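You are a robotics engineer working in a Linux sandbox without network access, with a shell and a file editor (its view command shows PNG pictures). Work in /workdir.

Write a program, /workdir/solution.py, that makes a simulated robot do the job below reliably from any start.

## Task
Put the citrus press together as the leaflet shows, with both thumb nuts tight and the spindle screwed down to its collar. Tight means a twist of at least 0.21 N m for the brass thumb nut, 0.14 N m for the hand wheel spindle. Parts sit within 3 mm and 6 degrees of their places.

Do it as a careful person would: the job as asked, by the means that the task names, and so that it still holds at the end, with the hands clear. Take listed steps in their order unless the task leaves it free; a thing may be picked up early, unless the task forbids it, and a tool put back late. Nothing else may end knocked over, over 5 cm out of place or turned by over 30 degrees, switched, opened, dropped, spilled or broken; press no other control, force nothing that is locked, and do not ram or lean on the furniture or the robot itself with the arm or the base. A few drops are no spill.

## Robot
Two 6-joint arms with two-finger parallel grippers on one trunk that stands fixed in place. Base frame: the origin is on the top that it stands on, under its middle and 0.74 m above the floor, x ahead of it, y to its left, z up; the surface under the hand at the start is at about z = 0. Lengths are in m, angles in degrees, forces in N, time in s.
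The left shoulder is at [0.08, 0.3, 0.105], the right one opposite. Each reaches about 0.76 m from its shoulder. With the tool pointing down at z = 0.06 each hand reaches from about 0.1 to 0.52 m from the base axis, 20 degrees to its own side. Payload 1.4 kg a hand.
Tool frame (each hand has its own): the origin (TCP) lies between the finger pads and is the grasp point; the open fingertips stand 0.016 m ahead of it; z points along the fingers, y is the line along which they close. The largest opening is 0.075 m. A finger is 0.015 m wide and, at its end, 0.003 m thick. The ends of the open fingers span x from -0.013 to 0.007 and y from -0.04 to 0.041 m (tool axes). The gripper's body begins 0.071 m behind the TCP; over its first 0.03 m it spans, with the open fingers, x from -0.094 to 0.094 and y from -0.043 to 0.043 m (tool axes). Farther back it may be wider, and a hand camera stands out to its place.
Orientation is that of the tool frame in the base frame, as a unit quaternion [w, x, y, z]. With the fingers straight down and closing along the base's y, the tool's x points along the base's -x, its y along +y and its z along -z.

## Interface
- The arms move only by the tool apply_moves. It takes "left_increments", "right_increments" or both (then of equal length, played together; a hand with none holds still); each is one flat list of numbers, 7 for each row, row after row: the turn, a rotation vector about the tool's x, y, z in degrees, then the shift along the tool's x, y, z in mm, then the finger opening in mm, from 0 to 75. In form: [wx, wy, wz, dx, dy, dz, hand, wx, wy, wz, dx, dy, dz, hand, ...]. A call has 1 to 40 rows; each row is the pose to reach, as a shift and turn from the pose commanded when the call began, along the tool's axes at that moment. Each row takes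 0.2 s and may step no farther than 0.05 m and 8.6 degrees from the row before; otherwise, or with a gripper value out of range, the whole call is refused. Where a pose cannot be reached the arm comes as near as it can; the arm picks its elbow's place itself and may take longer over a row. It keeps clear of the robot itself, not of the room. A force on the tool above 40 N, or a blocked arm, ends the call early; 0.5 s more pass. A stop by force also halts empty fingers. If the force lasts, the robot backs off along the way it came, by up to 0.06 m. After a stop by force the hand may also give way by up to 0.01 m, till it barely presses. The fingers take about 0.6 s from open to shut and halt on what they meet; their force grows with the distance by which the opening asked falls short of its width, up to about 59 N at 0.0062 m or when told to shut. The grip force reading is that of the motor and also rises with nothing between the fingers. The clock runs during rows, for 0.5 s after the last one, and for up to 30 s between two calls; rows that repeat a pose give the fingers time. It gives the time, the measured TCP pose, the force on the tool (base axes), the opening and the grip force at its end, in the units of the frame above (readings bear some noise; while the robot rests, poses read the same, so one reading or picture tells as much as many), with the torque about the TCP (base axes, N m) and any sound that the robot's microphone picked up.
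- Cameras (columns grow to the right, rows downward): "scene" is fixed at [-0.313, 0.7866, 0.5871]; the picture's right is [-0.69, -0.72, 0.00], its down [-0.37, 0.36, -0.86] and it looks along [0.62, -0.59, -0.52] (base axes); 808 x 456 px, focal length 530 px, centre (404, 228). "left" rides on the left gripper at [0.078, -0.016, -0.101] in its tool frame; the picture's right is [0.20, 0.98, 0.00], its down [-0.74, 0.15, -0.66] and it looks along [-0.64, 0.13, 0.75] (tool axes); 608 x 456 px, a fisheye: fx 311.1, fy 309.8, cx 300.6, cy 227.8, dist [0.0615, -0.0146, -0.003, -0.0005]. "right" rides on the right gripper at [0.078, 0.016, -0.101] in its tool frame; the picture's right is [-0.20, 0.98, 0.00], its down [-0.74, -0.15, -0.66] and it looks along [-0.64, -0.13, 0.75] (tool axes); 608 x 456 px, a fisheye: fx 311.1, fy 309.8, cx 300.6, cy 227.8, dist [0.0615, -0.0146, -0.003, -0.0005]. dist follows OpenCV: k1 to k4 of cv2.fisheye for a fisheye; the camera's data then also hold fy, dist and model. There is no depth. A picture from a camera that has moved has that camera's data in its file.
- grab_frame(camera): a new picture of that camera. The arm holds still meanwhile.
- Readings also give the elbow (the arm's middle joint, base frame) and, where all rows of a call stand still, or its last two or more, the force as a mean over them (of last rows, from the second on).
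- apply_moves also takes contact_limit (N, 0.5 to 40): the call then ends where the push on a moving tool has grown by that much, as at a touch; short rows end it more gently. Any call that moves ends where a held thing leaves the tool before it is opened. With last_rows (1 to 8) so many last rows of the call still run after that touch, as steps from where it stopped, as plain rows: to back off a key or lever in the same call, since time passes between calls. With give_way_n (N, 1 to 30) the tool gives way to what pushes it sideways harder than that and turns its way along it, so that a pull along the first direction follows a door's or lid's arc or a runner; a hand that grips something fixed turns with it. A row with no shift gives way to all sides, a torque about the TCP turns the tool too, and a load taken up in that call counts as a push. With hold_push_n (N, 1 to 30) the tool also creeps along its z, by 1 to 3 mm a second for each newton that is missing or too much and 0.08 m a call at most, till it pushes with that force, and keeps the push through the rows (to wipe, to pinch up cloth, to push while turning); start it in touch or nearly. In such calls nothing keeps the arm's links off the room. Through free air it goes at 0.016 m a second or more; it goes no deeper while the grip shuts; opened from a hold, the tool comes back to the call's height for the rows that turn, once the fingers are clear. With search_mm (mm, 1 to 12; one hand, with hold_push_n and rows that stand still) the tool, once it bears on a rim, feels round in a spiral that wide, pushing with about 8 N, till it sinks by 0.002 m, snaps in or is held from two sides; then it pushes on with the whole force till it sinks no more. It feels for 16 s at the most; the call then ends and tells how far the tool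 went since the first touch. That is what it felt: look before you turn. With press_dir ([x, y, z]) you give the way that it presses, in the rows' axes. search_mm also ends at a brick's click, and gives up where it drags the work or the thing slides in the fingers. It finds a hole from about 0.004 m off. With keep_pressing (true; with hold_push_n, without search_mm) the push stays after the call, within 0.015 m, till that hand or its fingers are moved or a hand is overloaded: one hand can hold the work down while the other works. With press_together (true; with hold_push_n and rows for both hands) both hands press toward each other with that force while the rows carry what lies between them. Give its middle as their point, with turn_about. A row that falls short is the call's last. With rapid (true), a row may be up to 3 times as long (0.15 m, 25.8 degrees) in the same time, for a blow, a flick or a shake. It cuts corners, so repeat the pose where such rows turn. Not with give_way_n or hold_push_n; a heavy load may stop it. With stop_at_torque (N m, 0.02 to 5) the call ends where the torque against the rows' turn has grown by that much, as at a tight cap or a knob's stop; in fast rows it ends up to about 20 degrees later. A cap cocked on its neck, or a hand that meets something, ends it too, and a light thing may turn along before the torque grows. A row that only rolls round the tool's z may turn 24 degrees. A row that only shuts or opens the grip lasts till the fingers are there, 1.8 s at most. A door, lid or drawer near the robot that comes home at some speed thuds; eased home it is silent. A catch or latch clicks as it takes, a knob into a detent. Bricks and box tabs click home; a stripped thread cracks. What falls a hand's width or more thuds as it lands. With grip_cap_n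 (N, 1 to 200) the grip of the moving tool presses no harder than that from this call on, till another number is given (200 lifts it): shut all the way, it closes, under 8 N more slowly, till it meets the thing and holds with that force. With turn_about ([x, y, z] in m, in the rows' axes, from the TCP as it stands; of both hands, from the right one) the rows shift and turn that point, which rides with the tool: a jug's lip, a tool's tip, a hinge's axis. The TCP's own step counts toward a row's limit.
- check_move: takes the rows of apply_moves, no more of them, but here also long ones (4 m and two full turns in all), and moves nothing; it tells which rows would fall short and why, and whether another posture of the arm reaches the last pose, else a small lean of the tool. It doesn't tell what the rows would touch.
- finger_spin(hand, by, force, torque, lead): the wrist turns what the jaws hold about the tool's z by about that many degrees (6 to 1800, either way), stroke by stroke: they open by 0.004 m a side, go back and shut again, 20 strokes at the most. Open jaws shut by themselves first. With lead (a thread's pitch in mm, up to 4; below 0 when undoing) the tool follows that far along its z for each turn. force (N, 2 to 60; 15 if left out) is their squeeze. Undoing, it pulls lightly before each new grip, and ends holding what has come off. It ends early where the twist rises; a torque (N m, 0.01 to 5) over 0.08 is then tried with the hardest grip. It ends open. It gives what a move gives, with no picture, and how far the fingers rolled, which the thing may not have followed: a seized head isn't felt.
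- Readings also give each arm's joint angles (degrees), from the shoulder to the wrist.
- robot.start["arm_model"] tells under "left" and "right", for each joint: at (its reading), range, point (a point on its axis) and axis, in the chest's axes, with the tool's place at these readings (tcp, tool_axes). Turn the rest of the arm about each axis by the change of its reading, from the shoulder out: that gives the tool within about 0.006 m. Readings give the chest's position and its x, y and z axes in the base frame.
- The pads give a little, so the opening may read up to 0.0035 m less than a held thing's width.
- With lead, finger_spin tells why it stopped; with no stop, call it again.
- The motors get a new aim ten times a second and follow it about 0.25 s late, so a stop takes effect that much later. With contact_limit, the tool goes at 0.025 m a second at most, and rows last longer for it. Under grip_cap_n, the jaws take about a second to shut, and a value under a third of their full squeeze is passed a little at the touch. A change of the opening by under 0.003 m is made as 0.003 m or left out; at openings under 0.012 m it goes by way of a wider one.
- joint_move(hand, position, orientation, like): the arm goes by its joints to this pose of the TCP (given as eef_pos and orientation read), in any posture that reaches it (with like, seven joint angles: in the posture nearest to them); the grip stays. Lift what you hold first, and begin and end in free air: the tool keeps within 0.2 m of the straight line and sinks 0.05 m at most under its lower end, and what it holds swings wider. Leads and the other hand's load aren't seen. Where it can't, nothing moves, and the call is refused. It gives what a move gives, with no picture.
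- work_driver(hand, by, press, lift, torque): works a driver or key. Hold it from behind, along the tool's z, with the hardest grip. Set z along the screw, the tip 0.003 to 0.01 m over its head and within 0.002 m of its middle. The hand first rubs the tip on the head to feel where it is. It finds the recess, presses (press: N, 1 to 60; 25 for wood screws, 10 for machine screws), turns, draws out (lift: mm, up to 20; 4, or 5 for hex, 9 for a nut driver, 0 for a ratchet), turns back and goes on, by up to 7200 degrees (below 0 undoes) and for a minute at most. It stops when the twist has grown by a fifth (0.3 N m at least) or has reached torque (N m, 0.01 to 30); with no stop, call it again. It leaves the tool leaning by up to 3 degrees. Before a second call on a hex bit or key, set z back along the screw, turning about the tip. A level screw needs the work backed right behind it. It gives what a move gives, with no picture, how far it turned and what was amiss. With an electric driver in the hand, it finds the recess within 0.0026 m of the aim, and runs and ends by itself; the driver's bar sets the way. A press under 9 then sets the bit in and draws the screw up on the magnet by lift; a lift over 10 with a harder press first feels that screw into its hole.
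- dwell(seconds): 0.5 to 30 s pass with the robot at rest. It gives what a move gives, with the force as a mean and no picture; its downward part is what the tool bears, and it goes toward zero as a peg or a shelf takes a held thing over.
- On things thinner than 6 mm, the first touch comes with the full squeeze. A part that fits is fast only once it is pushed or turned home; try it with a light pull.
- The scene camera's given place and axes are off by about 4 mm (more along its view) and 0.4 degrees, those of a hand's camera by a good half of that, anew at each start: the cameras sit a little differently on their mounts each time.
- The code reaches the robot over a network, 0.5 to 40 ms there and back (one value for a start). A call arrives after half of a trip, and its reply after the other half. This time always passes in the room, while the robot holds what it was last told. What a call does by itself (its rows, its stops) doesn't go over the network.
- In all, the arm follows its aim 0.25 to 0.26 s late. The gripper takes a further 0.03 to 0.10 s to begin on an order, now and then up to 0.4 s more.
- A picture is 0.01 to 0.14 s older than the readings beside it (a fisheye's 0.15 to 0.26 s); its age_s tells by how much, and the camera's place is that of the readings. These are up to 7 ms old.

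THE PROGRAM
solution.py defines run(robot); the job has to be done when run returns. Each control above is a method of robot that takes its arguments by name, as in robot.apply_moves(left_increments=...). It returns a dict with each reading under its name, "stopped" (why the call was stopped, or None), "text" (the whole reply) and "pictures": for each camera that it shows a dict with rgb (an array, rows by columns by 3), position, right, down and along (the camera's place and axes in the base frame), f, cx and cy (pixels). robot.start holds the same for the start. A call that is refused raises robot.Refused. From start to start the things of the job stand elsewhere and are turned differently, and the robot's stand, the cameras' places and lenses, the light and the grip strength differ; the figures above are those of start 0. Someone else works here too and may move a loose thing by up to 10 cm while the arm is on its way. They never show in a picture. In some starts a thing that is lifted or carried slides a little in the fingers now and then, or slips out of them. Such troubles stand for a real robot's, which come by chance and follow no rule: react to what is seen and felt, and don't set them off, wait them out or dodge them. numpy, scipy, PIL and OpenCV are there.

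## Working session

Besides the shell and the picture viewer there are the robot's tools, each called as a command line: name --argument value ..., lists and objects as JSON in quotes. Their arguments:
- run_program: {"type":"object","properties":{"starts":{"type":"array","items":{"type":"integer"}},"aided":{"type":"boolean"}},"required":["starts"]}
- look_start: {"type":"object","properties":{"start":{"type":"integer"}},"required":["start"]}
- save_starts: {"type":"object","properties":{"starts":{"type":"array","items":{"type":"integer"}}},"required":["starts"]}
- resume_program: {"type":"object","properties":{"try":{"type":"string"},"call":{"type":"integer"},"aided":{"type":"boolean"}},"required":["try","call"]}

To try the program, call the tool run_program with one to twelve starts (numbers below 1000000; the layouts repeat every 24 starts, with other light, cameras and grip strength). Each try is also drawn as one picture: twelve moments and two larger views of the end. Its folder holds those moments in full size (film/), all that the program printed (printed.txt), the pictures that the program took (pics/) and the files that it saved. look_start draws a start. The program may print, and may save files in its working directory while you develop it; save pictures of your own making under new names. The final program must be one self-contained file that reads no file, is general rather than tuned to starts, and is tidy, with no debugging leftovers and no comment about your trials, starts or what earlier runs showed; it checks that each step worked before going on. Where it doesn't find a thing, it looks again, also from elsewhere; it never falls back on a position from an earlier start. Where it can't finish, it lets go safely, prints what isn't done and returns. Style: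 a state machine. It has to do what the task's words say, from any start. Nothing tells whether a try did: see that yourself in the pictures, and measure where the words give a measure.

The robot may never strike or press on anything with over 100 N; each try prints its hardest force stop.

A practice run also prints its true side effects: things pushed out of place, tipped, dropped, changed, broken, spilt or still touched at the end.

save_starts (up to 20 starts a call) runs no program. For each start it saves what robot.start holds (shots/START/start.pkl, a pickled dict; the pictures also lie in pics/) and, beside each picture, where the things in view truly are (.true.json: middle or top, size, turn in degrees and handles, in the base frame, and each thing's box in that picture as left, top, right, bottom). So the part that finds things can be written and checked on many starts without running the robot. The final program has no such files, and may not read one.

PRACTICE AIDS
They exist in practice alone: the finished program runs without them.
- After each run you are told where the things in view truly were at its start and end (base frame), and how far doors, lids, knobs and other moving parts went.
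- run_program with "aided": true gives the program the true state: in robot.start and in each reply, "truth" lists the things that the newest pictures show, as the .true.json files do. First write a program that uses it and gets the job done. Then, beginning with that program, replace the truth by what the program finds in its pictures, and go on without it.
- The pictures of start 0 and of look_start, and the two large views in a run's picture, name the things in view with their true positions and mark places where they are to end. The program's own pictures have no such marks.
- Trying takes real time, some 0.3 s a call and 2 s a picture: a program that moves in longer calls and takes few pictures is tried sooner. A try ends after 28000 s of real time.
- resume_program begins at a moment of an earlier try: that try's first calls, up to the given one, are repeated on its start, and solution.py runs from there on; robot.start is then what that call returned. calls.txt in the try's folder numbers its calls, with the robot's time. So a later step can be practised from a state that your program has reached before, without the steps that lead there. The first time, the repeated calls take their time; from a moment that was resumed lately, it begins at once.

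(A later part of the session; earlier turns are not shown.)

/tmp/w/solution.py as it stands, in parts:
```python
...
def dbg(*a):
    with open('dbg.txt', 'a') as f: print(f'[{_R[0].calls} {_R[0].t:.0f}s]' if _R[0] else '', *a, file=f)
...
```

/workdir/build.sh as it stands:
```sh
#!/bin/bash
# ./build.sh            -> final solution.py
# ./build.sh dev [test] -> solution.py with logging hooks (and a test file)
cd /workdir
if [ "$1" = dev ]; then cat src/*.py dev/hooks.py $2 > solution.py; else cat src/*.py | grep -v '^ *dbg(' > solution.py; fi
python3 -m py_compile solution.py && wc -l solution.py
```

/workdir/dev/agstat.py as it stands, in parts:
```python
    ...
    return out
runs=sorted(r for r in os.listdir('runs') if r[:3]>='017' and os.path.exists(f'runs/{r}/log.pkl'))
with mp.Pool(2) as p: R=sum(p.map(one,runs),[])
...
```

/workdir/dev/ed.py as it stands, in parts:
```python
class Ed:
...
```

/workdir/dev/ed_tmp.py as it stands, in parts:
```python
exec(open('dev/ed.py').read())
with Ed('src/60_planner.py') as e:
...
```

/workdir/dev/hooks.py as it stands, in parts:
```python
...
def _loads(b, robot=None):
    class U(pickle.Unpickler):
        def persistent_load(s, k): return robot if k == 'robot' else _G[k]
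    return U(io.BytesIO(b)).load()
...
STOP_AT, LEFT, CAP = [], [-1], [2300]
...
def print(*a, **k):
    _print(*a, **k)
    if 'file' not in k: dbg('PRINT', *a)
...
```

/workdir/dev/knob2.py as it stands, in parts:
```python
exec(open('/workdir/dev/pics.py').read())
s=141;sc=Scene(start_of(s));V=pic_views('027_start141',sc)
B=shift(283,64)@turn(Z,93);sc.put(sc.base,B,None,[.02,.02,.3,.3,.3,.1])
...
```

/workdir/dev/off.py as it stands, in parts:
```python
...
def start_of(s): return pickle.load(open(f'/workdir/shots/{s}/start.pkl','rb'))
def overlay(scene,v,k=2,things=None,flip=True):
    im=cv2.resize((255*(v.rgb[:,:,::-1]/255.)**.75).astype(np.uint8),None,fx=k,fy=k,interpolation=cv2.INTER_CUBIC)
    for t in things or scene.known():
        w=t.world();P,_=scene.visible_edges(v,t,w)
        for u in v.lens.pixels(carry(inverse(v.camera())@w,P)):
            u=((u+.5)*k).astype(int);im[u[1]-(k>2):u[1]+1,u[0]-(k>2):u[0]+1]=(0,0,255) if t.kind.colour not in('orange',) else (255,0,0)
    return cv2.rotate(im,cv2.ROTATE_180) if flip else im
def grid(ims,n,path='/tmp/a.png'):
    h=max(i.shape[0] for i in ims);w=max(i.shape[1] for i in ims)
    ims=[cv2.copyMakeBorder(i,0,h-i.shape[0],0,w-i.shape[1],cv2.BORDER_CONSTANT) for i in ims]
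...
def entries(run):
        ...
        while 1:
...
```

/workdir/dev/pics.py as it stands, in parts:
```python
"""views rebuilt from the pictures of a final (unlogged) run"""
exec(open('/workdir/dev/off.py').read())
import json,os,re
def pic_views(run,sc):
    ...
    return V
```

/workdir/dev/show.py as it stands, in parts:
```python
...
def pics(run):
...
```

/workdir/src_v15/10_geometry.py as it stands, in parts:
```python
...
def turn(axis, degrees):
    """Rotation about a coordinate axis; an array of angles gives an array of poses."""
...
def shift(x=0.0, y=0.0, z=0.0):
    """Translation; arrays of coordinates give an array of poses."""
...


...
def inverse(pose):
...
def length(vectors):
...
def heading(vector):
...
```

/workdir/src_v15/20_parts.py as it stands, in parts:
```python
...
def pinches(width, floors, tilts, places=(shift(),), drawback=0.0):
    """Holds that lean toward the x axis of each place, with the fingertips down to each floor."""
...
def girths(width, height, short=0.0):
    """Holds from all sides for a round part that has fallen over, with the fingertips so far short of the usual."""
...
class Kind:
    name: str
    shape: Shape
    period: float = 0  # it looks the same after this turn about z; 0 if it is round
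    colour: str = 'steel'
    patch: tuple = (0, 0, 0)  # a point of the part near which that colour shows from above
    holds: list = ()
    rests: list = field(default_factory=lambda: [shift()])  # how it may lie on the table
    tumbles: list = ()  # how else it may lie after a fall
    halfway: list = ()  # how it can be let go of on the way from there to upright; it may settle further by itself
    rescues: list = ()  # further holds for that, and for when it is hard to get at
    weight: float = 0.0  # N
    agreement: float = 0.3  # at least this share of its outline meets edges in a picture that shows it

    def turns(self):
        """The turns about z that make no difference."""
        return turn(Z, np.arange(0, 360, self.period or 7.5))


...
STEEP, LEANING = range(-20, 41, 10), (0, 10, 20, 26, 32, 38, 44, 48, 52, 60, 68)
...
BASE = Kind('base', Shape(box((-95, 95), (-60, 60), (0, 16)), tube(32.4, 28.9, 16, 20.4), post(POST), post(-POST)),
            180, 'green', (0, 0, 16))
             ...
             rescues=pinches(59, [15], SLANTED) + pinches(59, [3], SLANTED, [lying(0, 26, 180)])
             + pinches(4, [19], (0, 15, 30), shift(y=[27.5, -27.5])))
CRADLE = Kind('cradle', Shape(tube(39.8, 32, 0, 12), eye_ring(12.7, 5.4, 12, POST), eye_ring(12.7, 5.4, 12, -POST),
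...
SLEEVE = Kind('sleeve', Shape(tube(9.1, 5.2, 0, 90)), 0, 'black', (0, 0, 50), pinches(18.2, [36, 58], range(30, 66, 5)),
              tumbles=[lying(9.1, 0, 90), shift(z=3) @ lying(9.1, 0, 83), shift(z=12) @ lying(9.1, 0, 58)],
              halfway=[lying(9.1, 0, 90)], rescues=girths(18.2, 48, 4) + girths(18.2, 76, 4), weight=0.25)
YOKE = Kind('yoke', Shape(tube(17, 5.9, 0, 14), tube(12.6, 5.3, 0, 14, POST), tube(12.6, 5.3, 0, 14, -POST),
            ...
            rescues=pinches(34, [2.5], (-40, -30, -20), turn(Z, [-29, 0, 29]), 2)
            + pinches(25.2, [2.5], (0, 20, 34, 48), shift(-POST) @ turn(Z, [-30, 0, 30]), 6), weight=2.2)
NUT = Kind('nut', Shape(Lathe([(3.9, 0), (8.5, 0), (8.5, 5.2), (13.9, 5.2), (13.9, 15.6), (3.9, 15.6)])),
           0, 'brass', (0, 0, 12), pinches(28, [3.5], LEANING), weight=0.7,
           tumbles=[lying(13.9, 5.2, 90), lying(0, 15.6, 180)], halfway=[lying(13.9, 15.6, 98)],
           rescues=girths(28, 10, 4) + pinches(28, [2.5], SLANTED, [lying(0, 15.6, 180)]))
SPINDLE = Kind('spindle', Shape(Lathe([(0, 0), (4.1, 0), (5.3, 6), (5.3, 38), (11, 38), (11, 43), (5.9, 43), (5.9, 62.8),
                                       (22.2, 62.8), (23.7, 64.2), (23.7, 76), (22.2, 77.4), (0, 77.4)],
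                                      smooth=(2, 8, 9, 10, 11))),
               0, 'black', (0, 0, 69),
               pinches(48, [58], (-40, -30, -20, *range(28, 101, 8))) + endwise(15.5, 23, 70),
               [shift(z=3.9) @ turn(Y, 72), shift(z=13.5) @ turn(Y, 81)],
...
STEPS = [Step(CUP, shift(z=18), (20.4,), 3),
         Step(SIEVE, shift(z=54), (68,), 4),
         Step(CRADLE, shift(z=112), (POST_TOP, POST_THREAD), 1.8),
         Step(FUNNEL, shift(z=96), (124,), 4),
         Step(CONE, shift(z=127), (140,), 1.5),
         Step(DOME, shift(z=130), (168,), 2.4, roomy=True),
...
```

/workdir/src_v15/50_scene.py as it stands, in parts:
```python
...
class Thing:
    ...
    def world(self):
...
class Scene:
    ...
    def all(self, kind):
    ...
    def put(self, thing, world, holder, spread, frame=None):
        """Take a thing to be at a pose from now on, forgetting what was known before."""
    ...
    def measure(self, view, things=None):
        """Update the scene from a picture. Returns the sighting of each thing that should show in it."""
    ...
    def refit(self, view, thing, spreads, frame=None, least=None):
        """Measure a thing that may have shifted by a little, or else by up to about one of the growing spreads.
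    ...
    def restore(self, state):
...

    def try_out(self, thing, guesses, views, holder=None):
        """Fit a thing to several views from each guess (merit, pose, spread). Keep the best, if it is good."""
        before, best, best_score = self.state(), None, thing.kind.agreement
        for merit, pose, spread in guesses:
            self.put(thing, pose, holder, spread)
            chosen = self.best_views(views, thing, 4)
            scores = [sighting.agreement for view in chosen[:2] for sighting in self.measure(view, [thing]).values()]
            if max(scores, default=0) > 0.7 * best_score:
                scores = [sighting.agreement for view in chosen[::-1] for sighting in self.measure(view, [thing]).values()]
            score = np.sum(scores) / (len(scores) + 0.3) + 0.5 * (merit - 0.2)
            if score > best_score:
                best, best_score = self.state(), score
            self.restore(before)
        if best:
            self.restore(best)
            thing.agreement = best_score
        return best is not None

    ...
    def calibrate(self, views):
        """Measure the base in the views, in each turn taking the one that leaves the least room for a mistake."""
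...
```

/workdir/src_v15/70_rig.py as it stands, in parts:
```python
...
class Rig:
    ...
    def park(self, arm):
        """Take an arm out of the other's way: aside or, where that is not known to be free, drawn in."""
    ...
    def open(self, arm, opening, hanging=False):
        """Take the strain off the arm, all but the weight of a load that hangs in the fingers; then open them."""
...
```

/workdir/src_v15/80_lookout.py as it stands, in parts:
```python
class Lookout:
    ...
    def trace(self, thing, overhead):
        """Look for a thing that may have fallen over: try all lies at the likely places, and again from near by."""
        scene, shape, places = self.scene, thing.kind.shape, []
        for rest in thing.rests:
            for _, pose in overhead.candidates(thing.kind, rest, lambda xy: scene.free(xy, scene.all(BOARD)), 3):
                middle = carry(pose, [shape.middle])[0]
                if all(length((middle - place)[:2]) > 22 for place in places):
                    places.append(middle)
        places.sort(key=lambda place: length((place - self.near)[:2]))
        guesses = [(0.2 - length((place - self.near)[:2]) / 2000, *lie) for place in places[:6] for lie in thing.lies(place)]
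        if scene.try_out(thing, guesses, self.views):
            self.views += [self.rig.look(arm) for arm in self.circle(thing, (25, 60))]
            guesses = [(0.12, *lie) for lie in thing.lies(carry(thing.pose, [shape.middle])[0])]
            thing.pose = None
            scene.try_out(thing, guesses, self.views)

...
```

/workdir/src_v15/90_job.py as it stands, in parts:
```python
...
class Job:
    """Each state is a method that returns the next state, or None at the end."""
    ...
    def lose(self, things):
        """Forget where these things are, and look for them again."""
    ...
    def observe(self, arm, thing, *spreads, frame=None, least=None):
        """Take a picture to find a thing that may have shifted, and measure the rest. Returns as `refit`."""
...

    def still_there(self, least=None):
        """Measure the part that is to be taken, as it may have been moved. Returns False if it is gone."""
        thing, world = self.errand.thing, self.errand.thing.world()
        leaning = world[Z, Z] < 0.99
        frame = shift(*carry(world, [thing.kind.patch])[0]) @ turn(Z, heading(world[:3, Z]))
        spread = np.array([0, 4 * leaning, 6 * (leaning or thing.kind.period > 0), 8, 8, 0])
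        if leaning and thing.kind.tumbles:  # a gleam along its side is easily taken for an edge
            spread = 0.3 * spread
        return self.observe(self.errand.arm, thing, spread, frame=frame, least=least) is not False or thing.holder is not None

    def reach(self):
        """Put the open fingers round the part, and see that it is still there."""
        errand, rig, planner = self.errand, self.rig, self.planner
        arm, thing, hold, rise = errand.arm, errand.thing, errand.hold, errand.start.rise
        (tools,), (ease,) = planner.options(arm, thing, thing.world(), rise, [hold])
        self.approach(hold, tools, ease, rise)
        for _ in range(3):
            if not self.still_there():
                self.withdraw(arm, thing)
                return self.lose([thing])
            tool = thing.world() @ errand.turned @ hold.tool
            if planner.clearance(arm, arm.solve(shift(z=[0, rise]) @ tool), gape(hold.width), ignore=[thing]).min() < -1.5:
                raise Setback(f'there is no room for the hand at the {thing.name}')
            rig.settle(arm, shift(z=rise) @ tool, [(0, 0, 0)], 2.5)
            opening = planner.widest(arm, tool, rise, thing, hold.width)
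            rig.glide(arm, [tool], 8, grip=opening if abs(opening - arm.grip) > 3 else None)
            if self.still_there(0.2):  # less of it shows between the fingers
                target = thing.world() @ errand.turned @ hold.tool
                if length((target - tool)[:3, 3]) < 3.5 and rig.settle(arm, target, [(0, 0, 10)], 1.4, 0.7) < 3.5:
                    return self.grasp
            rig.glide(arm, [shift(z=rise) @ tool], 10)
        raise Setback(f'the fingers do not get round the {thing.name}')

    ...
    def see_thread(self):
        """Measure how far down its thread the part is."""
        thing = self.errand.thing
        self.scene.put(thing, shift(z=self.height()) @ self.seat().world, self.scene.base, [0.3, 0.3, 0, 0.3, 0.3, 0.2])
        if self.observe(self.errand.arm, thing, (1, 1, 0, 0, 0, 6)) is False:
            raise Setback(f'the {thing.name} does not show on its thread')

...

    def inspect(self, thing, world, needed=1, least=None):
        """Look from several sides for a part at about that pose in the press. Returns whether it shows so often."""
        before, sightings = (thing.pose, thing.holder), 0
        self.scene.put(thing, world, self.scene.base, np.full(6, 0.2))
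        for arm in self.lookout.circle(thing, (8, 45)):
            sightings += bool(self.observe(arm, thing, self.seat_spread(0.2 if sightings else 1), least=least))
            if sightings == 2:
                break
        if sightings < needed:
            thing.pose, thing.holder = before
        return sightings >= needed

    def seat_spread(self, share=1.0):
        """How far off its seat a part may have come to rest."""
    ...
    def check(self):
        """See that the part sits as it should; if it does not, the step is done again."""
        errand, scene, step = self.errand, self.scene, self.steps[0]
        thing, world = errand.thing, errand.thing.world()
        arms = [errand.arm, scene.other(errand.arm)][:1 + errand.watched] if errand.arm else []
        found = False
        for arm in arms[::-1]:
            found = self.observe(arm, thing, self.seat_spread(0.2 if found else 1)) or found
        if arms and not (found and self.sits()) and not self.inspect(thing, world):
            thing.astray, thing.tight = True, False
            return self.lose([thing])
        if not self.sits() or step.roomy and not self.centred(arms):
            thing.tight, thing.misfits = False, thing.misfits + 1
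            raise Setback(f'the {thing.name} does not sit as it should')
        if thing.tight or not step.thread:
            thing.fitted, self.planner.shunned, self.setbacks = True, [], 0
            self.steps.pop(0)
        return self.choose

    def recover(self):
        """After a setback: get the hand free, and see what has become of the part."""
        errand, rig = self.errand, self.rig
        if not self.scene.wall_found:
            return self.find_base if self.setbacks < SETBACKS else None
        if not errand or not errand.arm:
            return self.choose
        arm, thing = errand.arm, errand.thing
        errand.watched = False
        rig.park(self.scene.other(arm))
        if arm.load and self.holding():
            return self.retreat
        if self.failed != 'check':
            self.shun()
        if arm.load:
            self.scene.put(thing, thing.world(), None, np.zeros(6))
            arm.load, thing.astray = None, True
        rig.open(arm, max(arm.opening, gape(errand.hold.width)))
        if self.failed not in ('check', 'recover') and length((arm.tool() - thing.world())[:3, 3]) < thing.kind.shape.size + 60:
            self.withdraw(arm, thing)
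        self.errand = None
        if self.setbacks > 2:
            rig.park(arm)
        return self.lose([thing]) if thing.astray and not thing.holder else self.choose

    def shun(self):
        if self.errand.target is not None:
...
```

```bash
cd /workdir; cat > dev/agstat2.py <<'E'
exec(open('/workdir/dev/off.py').read())
import os,collections,multiprocessing as mp
def one(run):
    out=[];prev=None;pidx=None
    for e in entries(run):
        if e[0]=='state':
            state=e[2];job=_loads(zlib.decompress(e[3]));T=job.scene.things
            if prev=='search':
                for i in missing:
                    if T[i].pose is not None: out.append(('search',T[i].kind.name+'*'*T[i].astray+'^'*(T[i].holder is not None),T[i].agreement,run,e[1]))
            if prev in('check','take_up','screw') and pidx is not None and T[pidx].pose is not None and T[pidx].kind in (NUT,SPINDLE): out.append((prev,T[pidx].kind.name,T[pidx].agreement,run,e[1]))
            missing=[i for i,t in enumerate(T) if t.pose is None]
            pidx=[t is job.errand.thing for t in T].index(True) if job.errand else None
            prev=state
    return out
runs=sorted(r for r in os.listdir('runs') if r[:3]>='017' and os.path.exists(f'runs/{r}/log.pkl'))
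with mp.Pool(2) as p: R=sum(p.map(one,runs),[])
G=collections.defaultdict(list)
for w,n,a,r,c in R: G[w,n].append((a,r,c))
for k in sorted(G):
    L=sorted(x for x in G[k] if x[0]>=0);a=np.array([x[0] for x in L])
    print(k,len(L),np.percentile(a,[0,2,5,10,25,50]).round(2),[(r[:3]+'_'+r[9:],c,round(float(x),2)) for x,r,c in L[:4]])
E
timeout 300 python3 dev/agstat2.py
cat > dev/knob3.py <<'E'
exec(open('/workdir/dev/pics.py').read())
s=141;sc=Scene(start_of(s));V=pic_views('027_start141',sc)
B=shift(283,64)@turn(Z,93);sc.put(sc.base,B,None,[.02,.02,.3,.3,.3,.1])
sc.calibrate([v for v in V if v.call<60])
for v in V:
    if 60<=v.call<340: sc.measure(v,[sc.base])
used=[]
for st in STEPS[:10]:
    t=[x for x in sc.all(st.kind) if x not in used][0];used.append(t);sc.put(t,sc.base.world()@st.seat,sc.base,[.2,.2,.2,.5,.5,.2])
nut=sc.all(NUT)[1];ims=[]
for v in V:
    if v.call<474: continue
    v.opening=46;nut.pose=None;sc.measure(v);st=sc.state();out=[]
    for h,sp in((0,(2,2,0,4,4,12)),(8,(2,2,0,4,4,12)),(0,(1,1,0,0,0,6))):
        sc.put(nut,shift(z=h)@sc.base.world()@STEPS[10].seat,sc.base,np.full(6,.2));nut.agreement=.6
        r=sc.refit(v,nut,[sp],None,.1);out.append((r,round(float(nut.agreement),2),round(float(nut.pose[2,3]-228),1)))
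        if h==0 and len(out)==1 and v.call in(474,475,477,479,481,487,492,501): ims.append(overlay(sc,v,1,[nut]))
        sc.restore(st)
    print(v.call,out)
grid(ims,3)
E
python3 dev/knob3.py
```

```text
('check', 'nut') 252 [0.41 0.5  0.52 0.54 0.58 0.6 ] [('024_74', 564, 0.41), ('022_57', 502, 0.46), ('024_94', 487, 0.47), ('023_64', 549, 0.48)]
('check', 'spindle') 120 [0.36 0.4  0.41 0.43 0.45 0.5 ] [('023_73', 664, 0.36), ('024_75', 610, 0.4), ('021_55', 499, 0.4), ('017_18', 711, 0.4)]
('screw', 'nut') 145 [0.4  0.43 0.47 0.51 0.54 0.58] [('024_74', 552, 0.4), ('017_22', 462, 0.42), ('023_67', 588, 0.43), ('024_74', 518, 0.43)]
('screw', 'spindle') 80 [0.31 0.33 0.36 0.37 0.4  0.42] [('018_27', 768, 0.31), ('018_27', 719, 0.32), ('020_59', 753, 0.34), ('023_77', 790, 0.36)]
('search', 'cone') 6 [0.5  0.5  0.5  0.5  0.51 0.55] [('019_42', 255, 0.5), ('022_60', 165, 0.5), ('019_42', 229, 0.53), ('019_42', 249, 0.57)]
('search', 'cone*') 6 [0.43 0.44 0.44 0.45 0.48 0.5 ] [('023_79', 212, 0.43), ('023_67', 237, 0.47), ('024_75', 219, 0.48), ('024_75', 198, 0.51)]
('search', 'cone^') 1 [0.4 0.4 0.4 0.4 0.4 0.4] [('019_42', 282, 0.4)]
('search', 'cradle') 12 [0.57 0.58 0.59 0.61 0.67 0.7 ] [('018_29', 112, 0.57), ('018_29', 148, 0.61), ('023_67', 102, 0.63), ('018_29', 136, 0.68)]
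('search', 'cradle*') 2 [0.72 0.72 0.72 0.72 0.74 0.75] [('023_61', 120, 0.72), ('023_86', 159, 0.79)]
('search', 'cup') 20 [0.33 0.35 0.38 0.41 0.53 0.59] [('018_26', 73, 0.33), ('022_56', 170, 0.38), ('022_56', 127, 0.42), ('022_56', 136, 0.51)]
('search', 'cup*') 26 [0.32 0.35 0.38 0.39 0.42 0.45] [('023_72', 79, 0.32), ('024_72', 78, 0.38), ('023_86', 99, 0.39), ('024_91', 79, 0.39)]
('search', 'dome') 21 [0.4  0.4  0.41 0.42 0.46 0.53] [('022_60', 203, 0.4), ('022_63', 234, 0.41), ('022_63', 228, 0.42), ('021_51', 210, 0.44)]
('search', 'dome*') 3 [0.43 0.43 0.43 0.43 0.43 0.44] [('024_72', 252, 0.43), ('024_72', 277, 0.44), ('023_58', 202, 0.46)]
('search', 'funnel') 3 [0.62 0.63 0.63 0.64 0.67 0.72] [('021_62', 144, 0.62), ('022_57', 160, 0.72), ('021_83', 159, 0.73)]
('search', 'funnel*') 7 [0.35 0.36 0.37 0.39 0.42 0.45] [('023_61', 177, 0.35), ('023_86', 217, 0.41), ('023_68', 182, 0.44), ('023_86', 233, 0.45)]
('search', 'funnel^') 2 [0.32 0.32 0.32 0.33 0.33 0.33] [('022_68', 159, 0.32), ('022_61', 222, 0.34)]
('search', 'nut') 26 [0.49 0.5  0.51 0.54 0.65 0.69] [('022_58', 254, 0.49), ('022_58', 266, 0.5), ('022_58', 284, 0.53), ('022_58', 272, 0.56)]
('search', 'nut*') 5 [0.52 0.52 0.52 0.53 0.53 0.53] [('024_74', 330, 0.52), ('023_64', 345, 0.53), ('023_64', 520, 0.53), ('023_73', 364, 0.54)]
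('search', 'peg board') 3 [0.52 0.53 0.54 0.56 0.61 0.7 ] [('023_56', 339, 0.52), ('021_83', 569, 0.7), ('020_59', 618, 0.72)]
('search', 'sieve') 5 [0.71 0.72 0.73 0.74 0.78 0.81] [('017_13', 82, 0.71), ('023_67', 146, 0.78), ('024_100', 97, 0.81), ('022_69', 103, 0.81)]
('search', 'sieve*') 6 [0.42 0.43 0.43 0.44 0.46 0.55] [('024_91', 177, 0.42), ('024_91', 130, 0.46), ('024_91', 117, 0.48), ('024_91', 197, 0.62)]
('search', 'sleeve') 13 [0.3  0.34 0.39 0.47 0.67 0.71] [('022_64', 279, 0.3), ('022_64', 236, 0.45), ('023_56', 339, 0.57), ('022_60', 257, 0.67)]
('search', 'sleeve*') 6 [0.59 0.59 0.59 0.6  0.62 0.65] [('023_68', 371, 0.59), ('023_68', 359, 0.6), ('023_68', 365, 0.65), ('023_79', 288, 0.65)]
('search', 'spindle') 21 [0.27 0.27 0.28 0.28 0.31 0.4 ] [('019_59', 688, 0.27), ('017_16', 529, 0.28), ('017_14', 91, 0.28), ('017_16', 537, 0.3)]
('search', 'spindle*') 5 [0.36 0.37 0.38 0.4  0.45 0.48] [('023_67', 618, 0.36), ('024_107', 611, 0.45), ('023_58', 541, 0.48), ('024_56', 551, 0.48)]
('search', 'spindle*^') 1 [0.41 0.41 0.41 0.41 0.41 0.41] [('024_84', 688, 0.41)]
('search', 'yoke') 22 [0.3  0.42 0.57 0.58 0.62 0.65] [('017_14', 175, 0.3), ('018_30', 303, 0.57), ('018_29', 124, 0.58), ('017_17', 262, 0.6)]
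('search', 'yoke*') 1 [0.63 0.63 0.63 0.63 0.63 0.63] [('023_61', 325, 0.63)]
('take_up', 'nut') 138 [0.42 0.45 0.47 0.49 0.52 0.57] [('017_22', 459, 0.42), ('017_22', 468, 0.42), ('024_74', 498, 0.44), ('019_47', 432, 0.45)]
('take_up', 'spindle') 69 [0.3  0.32 0.32 0.38 0.44 0.48] [('018_27', 760, 0.3), ('018_27', 711, 0.32), ('018_27', 730, 0.32), ('018_27', 736, 0.32)]
474 [(True, 0.25, 0.0), (True, 0.34, -17.8), (True, 0.25, 0.0)]
475 [(True, 0.38, 11.0), (True, 0.29, 8.0), (True, 0.18, 0.0)]
477 [(True, 0.6, -20.5), (True, 0.22, 8.0), (True, 0.18, 0.0)]
479 [(True, 0.38, -15.0), (True, 0.25, 8.0), (True, 0.28, 0.0)]
481 [(True, 0.34, -18.6), (False, 0.6, 8.0), (True, 0.4, -19.1)]
487 [(True, 0.38, -16.2), (True, 0.31, 9.2), (True, 0.4, -16.3)]
492 [(True, 0.31, -15.6), (True, 0.3, 8.0), (True, 0.31, -15.6)]
501 [(True, 0.36, -15.8), (True, 0.25, 8.0), (True, 0.36, -16.5)]
507 [(True, 0.35, -16.3), (True, 0.35, -16.2), (True, 0.32, -15.8)]
518 [(True, 0.31, -18.7), (True, 0.33, -15.8), (True, 0.25, 0.0)]
522 [(True, 0.22, 0.0), (False, 0.6, 8.0), (True, 0.25, 0.0)]
528 [(True, 0.77, -20.4), (True, 0.23, 8.0), (True, 0.25, 0.0)]
534 [(True, 0.54, -19.9), (True, 0.49, -15.8), (True, 0.18, 0.0)]
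540 [(True, 0.49, -17.6), (False, 0.6, 8.0), (True, 0.38, -15.9)]
547 [(True, 0.35, -15.9), (False, 0.6, 8.0), (True, 0.38, -16.3)]
558 [(True, 0.47, -19.8), (True, 0.5, -19.6), (True, 0.38, -19.9)]
564 [(True, 0.57, -20.0), (True, 0.28, 8.0), (True, 0.23, 0.0)]
573 [(True, 0.41, -18.1), (True, 0.38, -18.7), (True, 0.39, -18.6)]
579 [(True, 0.38, -19.2), (True, 0.19, 8.0), (True, 0.33, -18.3)]
585 [(True, 0.48, -17.5), (True, 0.2, 8.0), (True, 0.26, 0.0)]
591 [(True, 0.41, 7.9), (True, 0.47, 8.0), (True, 0.34, 5.7)]
597 [(True, 0.46, 10.3), (True, 0.39, 9.2), (True, 0.4, 8.9)]
607 [(True, 0.31, -5.3), (True, 0.32, -5.1), (True, 0.39, -18.7)]
616 [(True, 0.39, -18.5), (True, 0.25, 8.0), (True, 0.35, -18.6)]
626 [(True, 0.57, -18.4), (True, 0.29, 8.0), (True, 0.26, 0.0)]
632 [(True, 0.56, -19.2), (True, 0.21, 8.0), (True, 0.38, -18.9)]
```

```bash
cd /workdir; grep -n "try_out" src/*.py; cat > /tmp/e.py <<'E'
exec(open('dev/ed.py').read())
with Ed('src/20_parts.py') as e:
    e.r("""meets edges in a picture that shows it
""","""meets edges in a picture that shows it
    likeness: float = None  # and this share, if it is more, tells it from other things on the table that look alike
""")
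    e.r("""(0, 15, 30), shift(y=[27.5, -27.5])))""","""(0, 15, 30), shift(y=[27.5, -27.5])), likeness=0.35)""")
    e.r("""girths(18.2, 76, 4), weight=0.25)""","""girths(18.2, 76, 4), weight=0.25,
              likeness=0.4)""")
    e.r("""turn(Z, [-30, 0, 30]), 6), weight=2.2)""","""turn(Z, [-30, 0, 30]), 6), weight=2.2, likeness=0.4)""")
    e.r("""pinches(28, [3.5], LEANING), weight=0.7,""","""pinches(28, [3.5], LEANING), weight=0.7, likeness=0.4,""")
with Ed('src/50_scene.py') as e:
    e.r("def try_out(self, thing, guesses, views, holder=None):","def try_out(self, thing, guesses, views, least=None):")
    e.r("self.state(), None, thing.kind.agreement\n","self.state(), None, least or thing.kind.likeness or thing.kind.agreement\n")
    e.r("self.put(thing, pose, holder, spread)\n            chosen","self.put(thing, pose, None, spread)\n            chosen")
    e.r("if max(scores, default=0) > 0.7 * best_score:","if max(scores, default=0) > 0.7 * (best_score if best else thing.kind.agreement):")
with Ed('src/80_lookout.py') as e:
    e.r("        if scene.try_out(thing, guesses, self.views):\n            self.views +=","        if scene.try_out(thing, guesses, self.views, thing.kind.agreement):\n            self.views +=")
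with Ed('src/90_job.py') as e:
    e.r("def still_there(self, least=None):","def still_there(self, least):")
    e.r("""            if not self.still_there():
""","""            if not self.still_there(None if thing.holder else thing.kind.likeness):
""")
    e.r("""        if self.observe(self.errand.arm, thing, (1, 1, 0, 0, 0, 6)) is False:""","""        if self.shows(self.errand.arm, thing, (1, 1, 0, 0, 0, 6)) is False:""")
    e.r("""    def inspect(self, thing, world""","""    def shows(self, arm, thing, spread, least=None):
        \"\"\"Measure a part in the press; returns as `refit`. What shows below the end of a thread is another part.\"\"\"
        world, seat = thing.world(), self.seat()
        found = self.observe(arm, thing, spread, least=least)
        if found and seat.threaded and (thing.world() - seat.world)[Z, 3] < -6:
            self.scene.put(thing, world, self.scene.base, np.full(6, 0.5))
            return False
        return found

    def inspect(self, thing, world""")
    e.r("bool(self.observe(arm, thing, self.seat_spread(0.2 if sightings else 1), least=least))","bool(self.shows(arm, thing, self.seat_spread(0.2 if sightings else 1), least))")
    e.r("found = self.observe(arm, thing, self.seat_spread(0.2 if found else 1)) or found","found = self.shows(arm, thing, self.seat_spread(0.2 if found else 1)) or found")
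    e.r("""            rig.park(arm)
        return self.lose([thing]) if thing.astray""","""            rig.park(arm)
        if self.failed in ('take_up', 'screw', 'tighten') and not self.inspect(thing, thing.world(), 2):
            thing.astray, thing.holder = True, None
        return self.lose([thing]) if thing.astray""")
E
python3 /tmp/e.py; diff -r src_v15 src; sed -n 60,177p src/70_rig.py
```

```text
src/50_scene.py:273:    def try_out(self, thing, guesses, views, holder=None):
src/50_scene.py:309:        return self.try_out(thing, guesses, overhead.views)
src/80_lookout.py:73:        if scene.try_out(thing, guesses, self.views):
src/80_lookout.py:77:            scene.try_out(thing, guesses, self.views)
src/80_lookout.py:90:                if scene.try_out(thing, [(0.2, peg, [1, 1, 0.02, 2, 2, 0.5]) for peg in pegs], self.views):
diff -r src_v15/20_parts.py src/20_parts.py
58a59
>     likeness: float = None  # and this share, if it is more, tells it from other things on the table that look alike
82c83
<              + pinches(4, [19], (0, 15, 30), shift(y=[27.5, -27.5])))
---
>              + pinches(4, [19], (0, 15, 30), shift(y=[27.5, -27.5])), likeness=0.35)
104c105,106
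<               halfway=[lying(9.1, 0, 90)], rescues=girths(18.2, 48, 4) + girths(18.2, 76, 4), weight=0.25)
---
>               halfway=[lying(9.1, 0, 90)], rescues=girths(18.2, 48, 4) + girths(18.2, 76, 4), weight=0.25,
>               likeness=0.4)
111c113
<             + pinches(25.2, [2.5], (0, 20, 34, 48), shift(-POST) @ turn(Z, [-30, 0, 30]), 6), weight=2.2)
---
>             + pinches(25.2, [2.5], (0, 20, 34, 48), shift(-POST) @ turn(Z, [-30, 0, 30]), 6), weight=2.2, likeness=0.4)
113c115
<            0, 'brass', (0, 0, 12), pinches(28, [3.5], LEANING), weight=0.7,
---
>            0, 'brass', (0, 0, 12), pinches(28, [3.5], LEANING), weight=0.7, likeness=0.4,
diff -r src_v15/50_scene.py src/50_scene.py
273c273
<     def try_out(self, thing, guesses, views, holder=None):
---
>     def try_out(self, thing, guesses, views, least=None):
275c275
<         before, best, best_score = self.state(), None, thing.kind.agreement
---
>         before, best, best_score = self.state(), None, least or thing.kind.likeness or thing.kind.agreement
277c277
<             self.put(thing, pose, holder, spread)
---
>             self.put(thing, pose, None, spread)
280c280
<             if max(scores, default=0) > 0.7 * best_score:
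---
>             if max(scores, default=0) > 0.7 * (best_score if best else thing.kind.agreement):
diff -r src_v15/80_lookout.py src/80_lookout.py
73c73
<         if scene.try_out(thing, guesses, self.views):
---
>         if scene.try_out(thing, guesses, self.views, thing.kind.agreement):
diff -r src_v15/90_job.py src/90_job.py
184c184
<     def still_there(self, least=None):
---
>     def still_there(self, least):
201c201
<             if not self.still_there():
---
>             if not self.still_there(None if thing.holder else thing.kind.likeness):
473c473
<         if self.observe(self.errand.arm, thing, (1, 1, 0, 0, 0, 6)) is False:
---
>         if self.shows(self.errand.arm, thing, (1, 1, 0, 0, 0, 6)) is False:
531a532,540
>     def shows(self, arm, thing, spread, least=None):
>         """Measure a part in the press; returns as `refit`. What shows below the end of a thread is another part."""
>         world, seat = thing.world(), self.seat()
>         found = self.observe(arm, thing, spread, least=least)
>         if found and seat.threaded and (thing.world() - seat.world)[Z, 3] < -6:
>             self.scene.put(thing, world, self.scene.base, np.full(6, 0.5))
>             return False
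>         return found
> 
537c546
<             sightings += bool(self.observe(arm, thing, self.seat_spread(0.2 if sightings else 1), least=least))
---
>             sightings += bool(self.shows(arm, thing, self.seat_spread(0.2 if sightings else 1), least))
577c586
<             found = self.observe(arm, thing, self.seat_spread(0.2 if found else 1)) or found
---
>             found = self.shows(arm, thing, self.seat_spread(0.2 if found else 1)) or found
611a621,622
>         if self.failed in ('take_up', 'screw', 'tighten') and not self.inspect(thing, thing.world(), 2):
>             thing.astray, thing.holder = True, None
Only in src_v15: solution_final.py.txt
            raise Setback(f'the {arm.name} arm was stopped ({cut})')

    def follow(self, arm, stops, grip=None):
        """Go through postures on straight joint moves, easing in and out of each."""
        aims, here = [], arm.aim
        arm.leads -= arm.leads.mean(0) / 2  # what was learnt in one posture holds but partly for the next
        for stop in stops:
            line = np.linspace(here, arm.reading_for(stop) + arm.bias(stop), 60)
            steps = np.maximum(row_lengths(arm.drawn_tool(line)), np.abs(line[1] - line[0]).max() / 9) + 1e-6
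            covered = np.r_[0, np.cumsum(steps)]
            count = int(np.ceil(covered[-1] + 1.2))
            speeds = np.minimum(1, 0.4 * np.minimum(np.arange(count) + 1, count - np.arange(count)))
            shares = np.interp(np.cumsum(speeds) / speeds.sum() * covered[-1], covered, np.linspace(0, 1, len(line)))
            aims.append(here + shares[:, None] * (line[-1] - here))
            here = line[-1]
        self.must_play(arm, np.vstack(aims + [here]), grip)

    def travel(self, arm, goal, grip=None, squeeze=False):
        """Take an arm to a posture, if there is a free way. Returns whether there is."""
        stops = self.planner.route(arm, goal, squeeze)
        if stops:
            arm.trail = [arm.q, *stops]
            self.follow(arm, stops, grip)
        return bool(stops)

    def rise(self, arm):
        """Lift a hand straight up out of whatever is round it, tilting it no more than it must."""
        tool, stops = arm.tool(), []
        out = turn(Z, heading(tool[:3, 3] - arm.foot[:3, 3]))
        tools = out @ turn(Y, -np.arange(0.0, 50)) @ inverse(out) @ tool
        for height in np.arange(tool[Z, 3] + 25, TALLEST + 65, 25):
            tools[:, :3, 3] = [*tool[:2, 3], height]
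            q = arm.solve(tools)
            stops.append(q[np.argmax(arm.leeway(q) > 2)])
        self.must_play(arm, arm.reading_for(np.array(stops)))
        self.follow(arm, [HIGH + [arm.q[0], 0, 0, 0, 0, 0]])

    def park(self, arm):
        """Take an arm out of the other's way: aside or, where that is not known to be free, drawn in."""
        for parked in (arm.aside, HIGH + [35 * arm.side, 0, 0, 0, 0, 0]):
            if np.abs(arm.q - parked).max() < 8:
                return
            if self.planner.clearance(arm, parked, OPEN)[0] > 5 and self.travel(arm, parked, squeeze=parked is not arm.aside):
                return
        print(f'The {arm.name} arm finds no free way to draw in.')

    def slide(self, arm, tools, pace=10.0, **manner):
        """Move the tool on straight lines through poses, by `pace` mm a row; the manner is that of `lead`."""
        path = [arm.tool()]
        for index, tool in enumerate(tools):
            start, way = path[-1], twist_of(inverse(path[-1]) @ tool)
            count = int(np.ceil(max(length(way[3:]) / pace, length(way[:3]) / min(0.7 * pace, 7), 0.1)))
            shares = easing(count) if index == len(tools) - 1 else np.arange(1, count + 1) / count
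            path += list(start @ twisted(shares[:, None] * way))
        return self.lead(arm, np.array(path[1:]), **manner)

    def lead(self, arm, tools, push=None, grip=None, relax=True, **options):
        """Go through tool poses, one a row, with each joint aimed ahead by its friction.

        A new opening is taken up before the move. With a push (N, downward) the tool is taken to
        touch something; without, the joints' leads are corrected by how well they arrive.
        """
        q = arm.solve(tools)
        if (arm.leeway(q) < -1.5).any():
            raise Setback(f'the {arm.name} arm cannot reach there')
        reads, bias = np.vstack([arm.read, arm.reading_for(q)]), arm.bias(q[-1])
        reached, ways = arm.read, [np.zeros(6)]
        for read in reads[1:]:
            moving = np.abs(read - reached) > 0.035
            ways.append(np.where(moving, np.sign(read - reached), ways[-1]))
            reached = np.where(moving, read, reached)
        aims = reads[1:] + bias + np.array(ways[1:]) * (arm.leads[1] - arm.leads[0]) / 2
        aims = np.vstack([aims, aims[-1], reads[-1] + bias if relax else aims[-1]])
        if push:
            aims += push * arm.yielding(q[-1]) * np.minimum(np.arange(1, len(aims) + 1) / 3, 1)[:, None]
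        if grip is not None:
            aims = np.vstack([np.tile(arm.read + bias, (3, 1)), aims])
            grip = np.r_[arm.grip, np.full(len(aims) - 1, grip)]
        cut = self.play(arm, np.clip(aims, *(arm.limits + [-1.5, 1.5]).T), grip, **options)
        if push is None and not cut:
            change = np.clip(0.7 * (reads[-1] - arm.read), -0.3, 0.3) * np.abs(ways[-1])
            arm.leads += change * (0.6 + 0.4 * ways[-1] * [[-1], [1]])
            middle, half = arm.leads.mean(0), np.clip((arm.leads[1] - arm.leads[0]) / 2, 0.4 * FRICTION, 1.8 * FRICTION)
            arm.leads = np.clip(middle, -2.5, 2.5) + half * [[-1], [1]]
        return cut

    def glide(self, arm, tools, pace=14.0, **manner):
        """Slide, where nothing should stop the arm."""
        cut = self.slide(arm, tools, pace, **manner) if len(tools) else None
        if cut:
            raise Setback(f'the {arm.name} arm was stopped ({cut})')

    def settle(self, arm, tool, points, tolerance, upright=0.4):
        """Nudge the tool till some points (in its axes) are where that pose has them; height counts by `upright`.

        Returns by how much they still miss.
        """
        for nudges in range(6):
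            miss = length((carry(arm.tool(), points) - carry(tool, points)) * [1, 1, upright]).max()
            if miss < tolerance * (1 + 0.15 * nudges) or nudges == 5:
                return miss
            self.glide(arm, [tool], 5)

    def shut(self, arm, force):
        self.must_play(arm, [arm.aim] * 3, 0, grip_cap_n=force)

    def open(self, arm, opening, hanging=False):
        """Take the strain off the arm, all but the weight of a load that hangs in the fingers; then open them."""
        idle = arm.read + arm.leads.mean(0)
        aims = [arm.read + arm.bias(arm.q) if hanging else idle] * 3 + [idle]
        if self.play(arm, aims, [arm.grip, arm.grip, opening, opening]):
            self.play(arm, [arm.aim] * 3, opening)

    def look(self, arm):
        picture = self.robot.grab_frame(camera=arm.name)['pictures'][arm.name]
        return View(arm, self.scene.other(arm), picture['rgb'])
```

```bash
cd /workdir; cat > /tmp/e.py <<'E'
exec(open('dev/ed.py').read())
with Ed('src/90_job.py') as e:
    e.r("""            thing.astray, thing.holder = True, None
""","""            thing.astray, thing.tight = True, False
            return self.lose([thing])
""")
E
python3 /tmp/e.py; sed -n 90,140p dev/hooks.py; cat dev/t_res.py | head -20; ./build.sh; mkdir -p /tmp/w; cd /tmp/w; (time timeout 250 python3 /workdir/dev/fake2.py 21 | tail -8) & (cd /workdir; python3 dev/knob.py | tail -5); wait
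```

```text
    setattr(Job, name, state)
STOP_AT, LEFT, CAP = [], [-1], [2300]
for _n in 'get_up find_base find_parts search choose reach grasp deliver set_down line_up lower release start_thread take_up screw tighten check recover retreat set_aside finish'.split():
    if hasattr(Job, _n): _wrap(_n)
_measure = Scene.measure
def _measure_logged(self, view, things=None):
    o = _measure(self, view, things)
    if sys._getframe(1).f_code.co_name not in ('try_out',):
        dbg('    see', getattr(view, 'call', ''), view.arm.name[0], ' '.join('%s:%.2f' % (t.name[:4], s.agreement) for t, s in o.items()))
    return o
Scene.measure = _measure_logged
_print = print
def print(*a, **k):
    _print(*a, **k)
    if 'file' not in k: dbg('PRINT', *a)
def tr(name, z=.1):
    return [(np.round(np.array(t['centre']) * 1000).astype(int).tolist(), t['yaw'], t['tilt']) for t in _R[0].truth or [] if name in t['name'] and t['centre'][2] > z]
RESUME = None
def run(robot):
    if RESUME:
        ent = []
        with open(f'/workdir/runs/{RESUME[0]}/log.pkl', 'rb') as f:
            while True:
                try: e = pickle.load(f)
                except EOFError: break
                if e[0] == 'start': start = e[1]
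                if e[0] == 'state' and e[1] == RESUME[1]: ent.append(e)
        e = ent[0] if len(RESUME) < 3 else ([x for x in ent if x[2] == RESUME[2]] or ent)[-1]
        robot = _R[0] = _Robot(robot, e[1]); _log(('start', start))
        job = _loads(zlib.decompress(e[3]), robot); job.scene.fixtures = Scene(start).fixtures
        for v in job.lookout.views: v.rgb = cv2.imdecode(v.rgb, 1)
        def same(h, kind): return next((x for x in kind.holds if np.allclose(x.tool, h.tool)), h)
        job.__dict__.setdefault('board_dragged', False); job.planner.__dict__.setdefault('link_margin', 5.)
        job.steps = STEPS[len(STEPS) - len(job.steps):] if job.steps else []
        state = getattr(job, RESUME[2] if len(RESUME) > 2 else e[2])
    else:
        robot = _R[0] = _Robot(robot); _log(('start', dict(robot.start)))
        job = Job(robot); state = job.get_up
    try: job.run(state)
    except _Stop as stop: _print('DEV STOP', stop)
    finally: job.lookout.views = []; _log(('state', robot.calls, 'end', zlib.compress(_dumps(job), 1))); _print('time', round(robot.t), 'cpu', round(time.process_time()), 'left', [s.kind.name for s in job.steps][:2])
RESUME=('019_start59',612,'choose')
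2567 solution.py
The press is put together.
cone True [ 269.53 -336.39]
0.35 [272. -91.] True 0.79
0.19 [440. 659.] False 0.00
0.10 [428. 626.] False 0.00
0.09 [431. 647.] False 0.00
real	0m14.440s
user	0m13.685s
sys	0m0.249s
```

```bash
cd /workdir; cat > dev/t_knob.py <<'E'
_choose = Job.choose
_once = [0]
def choose(self):
    print('THINGS', [(t.name, None if t.pose is None else t.world()[:2, 3].round().tolist(), round(float(t.agreement), 2)) for t in self.scene.things if t.kind in (NUT, BASE, SLEEVE) or t.pose is None])
    if not _once[0]:
        _once[0] = 1
        a, b = self.scene.all(NUT)
        nuts = sorted((a, b), key=lambda t: t.pose is None or length(t.pose[:2, 3] - [259, -88]) > 60)
        nuts[0].fitted = True
        self.scene.put(nuts[1], self.scene.base.pose @ inverse(shift(283, 64) @ turn(Z, heading(self.scene.base.pose[:3, X]))) @ shift(423, 655), None, [.02, .02, .02, 4, 4, .1]); nuts[1].agreement = .41
        self.steps = STEPS[10:]
    return _choose(self)
Job.choose = choose
STOP_AT.append('grasp'); CAP[0] = 500
E
./build.sh dev dev/t_knob.py; grep -n "start_thread\|take_up\|screw \|tighten \|check \|choose\|PRINT" runs/024_start90/dbg.txt | sed -n 18,50p
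```

```text
2725 solution.py
357:[294 685s] check cpu 80
364:[296 685s] choose cpu 81
398:[314 724s] start_thread cpu 84
402:[318 734s] check cpu 84
411:[320 734s] choose cpu 85
412:[320 734s] take_up cpu 85
417:[325 750s] screw cpu 85
464:[388 1057s] tighten cpu 88
465:[392 1076s]   tighten True swung 36 Tz -0.09 - 0.02 grip 59.5
467:[396 1083s]   tighten True swung 8 Tz 0.07 - 0.02 grip 59.0
469:[400 1088s] check cpu 88
474:[401 1088s] choose cpu 89
502:[426 1137s] start_thread cpu 91
506:[430 1146s] check cpu 91
511:[431 1146s] choose cpu 91
512:[431 1146s] take_up cpu 91
516:[435 1156s] screw cpu 92
549:[484 1381s] tighten cpu 94
550:[488 1401s]   tighten True swung 39 Tz -0.01 - 0.07 grip 57.7
552:[492 1409s]   tighten True swung 10 Tz 0.12 - 0.07 grip 58.7
554:[496 1415s] check cpu 94
559:[497 1415s] choose cpu 94
580:[512 1448s] choose cpu 97
611:[532 1480s] start_thread cpu 99
618:[539 1495s] check cpu 99
625:[540 1495s] choose cpu 100
626:[540 1495s] take_up cpu 100
632:[544 1506s] screw cpu 101
670:[593 1719s] tighten cpu 103
671:[597 1736s]   tighten True swung 30 Tz 0.05 - 0.07 grip 21.1
673:[602 1744s]   tighten True swung 3 Tz -0.12 - 0.07 grip 19.9
675:[605 1748s] check cpu 103
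682:[606 1748s] choose cpu 104
```

run_program --starts '[141]' --aided true

```text
start 141: the program ran to its end; ended at 363 s after 123 calls; force stops 0; side effects: none; picture: runs/029_start141/film.png
truly, at the start (base frame, m): press base middle [0.283, 0.064, 0.121], turned 93.0 degrees; steel juice cup middle [0.405, 0.038, 0.025], turned -66.0 degrees; yellow pulp sieve middle [0.14, 0.173, 0.013], turned -10.0 degrees; funnel cradle middle [0.224, 0.384, 0.006], turned 41.0 degrees; press funnel middle [0.374, -0.303, 0.022], turned -141.0 degrees; orange reamer cone middle [0.255, -0.335, 0.021], turned -138.0 degrees; press dome middle [0.253, -0.456, 0.029], turned -113.0 degrees; green yoke middle [0.404, 0.239, 0.007], turned 80.0 degrees; long black sleeve middle [0.551, -0.134, 0.055], turned -111.0 degrees; long black sleeve middle [0.532, -0.183, 0.055], turned -111.0 degrees; hand wheel spindle middle [0.344, -0.199, 0.016], turned -14.0 degrees; brass thumb nut middle [0.43, -0.425, 0.008], turned -167.0 degrees; brass thumb nut middle [0.259, -0.088, 0.008], turned -15.0 degrees; beech peg board middle [0.529, -0.192, 0.025], turned -111.0 degrees; leaflet middle [0.585, 0.329, 0.133], turned -91.0 degrees; gold top knob middle [0.42, 0.645, 0.022], turned 90.0 degrees
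truly, at the end (base frame, m): press base middle [0.283, 0.064, 0.121], turned 93.0 degrees; steel juice cup middle [0.405, 0.038, 0.025], turned -66.0 degrees; yellow pulp sieve middle [0.14, 0.173, 0.013], turned -10.0 degrees; funnel cradle middle [0.224, 0.384, 0.006], turned 41.0 degrees; press funnel middle [0.374, -0.303, 0.022], turned -141.0 degrees; orange reamer cone middle [0.255, -0.335, 0.021], turned -138.0 degrees; press dome middle [0.253, -0.456, 0.029], turned -113.0 degrees; green yoke middle [0.404, 0.239, 0.007], turned 80.0 degrees; long black sleeve middle [0.551, -0.134, 0.055], turned -111.0 degrees; long black sleeve middle [0.532, -0.183, 0.055], turned -111.0 degrees; hand wheel spindle middle [0.344, -0.199, 0.016], turned -14.0 degrees; brass thumb nut middle [0.43, -0.425, 0.008], turned -167.0 degrees; brass thumb nut middle [0.259, -0.088, 0.008], turned -15.0 degrees; beech peg board middle [0.529, -0.192, 0.025], turned -111.0 degrees; blue tasting glass middle [0.23, 0.675, 0.033], turned 90.0 degrees
THINGS [('base', [296.0, 68.0], 0.0), ('nut', [274.0, -85.0], 0.74), ('nut', [446.0, -424.0], 0.66), ('sleeve', [567.0, -130.0], 0.69), ('sleeve', [548.0, -179.0], 0.69)]
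Looking again for the nut.
THINGS [('base', [296.0, 68.0], 0.0), ('nut', [274.0, -85.0], 0.74), ('nut', [447.0, -424.0], 0.62), ('sleeve', [567.0, -131.0], 0.69), ('sleeve', [548.0, -179.0], 0.69)]
DEV STOP grasp
time 363 cpu 58 left ['nut', 'spindle']
```

```bash
cd /workdir; ./build.sh; cp -r src src_v16; cp solution.py src_v16/solution_final.py.txt; grep -c "dbg(\|truth" solution.py; python3 -m pyflakes solution.py 2>/dev/null | head; sed -n 1,200p dev/fake2.py | tail -25
```

```text
2567 solution.py
0
    r=fake(G,int(s));J=[];ap=r.apply_moves
    def apply_moves(**k):
        rep=ap(**k)
        for a in ('left','right'):
            if rep[a+'_opening']==0: rep[a+'_opening']=J[0].errand.hold.width/1000
        if 'stop_at_torque' in k: rep['stopped']='the torque grew'
        else: rep['stopped']=None
        return rep
    r.apply_moves=apply_moves
    m.Scene.measure=lambda *a,**k:{};m.Scene.refit=lambda *a,**k:True
    m.Rig.look=lambda self,arm:None;m.Arm.yielding=lambda s,q:np.zeros(6)
    def get_up(self):
        J.append(self);sc=self.scene
        for arm in sc.arms: self.rig.rise(arm);arm.leads=arm.leads*0
        m.FRICTION=m.FRICTION*0
        import pickle;T,sp=pickle.load(open('/workdir/dev/layouts.pkl','rb'))[int(s)%24];m.seed(sc,T);lf=sc.things[1];turned=abs(m.heading(lf.pose[:3,1]))>25
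        a=np.radians(-45 if turned else 0);n=np.array([np.cos(a),np.sin(a),0]);sc.walls=np.array([[*n,n@lf.pose[:3,3]+106]]);sc.wall_found=True
        t=[t for t in T if 'spindle' in t['name']][0];h=m.heading(sp[:3,2]) if int(s)!=14 else 170
        P=m.turn(2,h)@(m.SPINDLE.rests[0] if t['tilt']<76 else m.shift(z=13.5)@m.turn(1,81));P[:2,3]+=np.array(t['centre'][:2])*1000-m.carry(P,[m.SPINDLE.shape.middle])[0,:2];sc.all(m.SPINDLE)[0].pose=P
        def lose(self,things): print('LOSE',things[0].name);self.setbacks+=1;self.errand=None;return self.choose
        m.Job.lose=lose
        self.planner.floor=m.CRUISE
        return self.choose
    m.Job.get_up=get_up
    m.run(r)
```

```bash
cd /tmp/w; sed 's/^    m.run(r)/    n=[0];sw=m.Job.screw\n    def screw(self):\n        n[0]+=1\n        if n[0] in(1,3): raise m.Setback("forced")\n        return sw(self)\n    m.Job.screw=screw;m.run(r)/' /workdir/dev/fake2.py > /workdir/dev/fake3.py; timeout 60 python3 /workdir/dev/fake3.py 3 | tail; cmp /workdir/solution.py /workdir/src_v16/solution_final.py.txt && echo same
```

```text
screw: forced
screw: forced
The press is put together.
same
```

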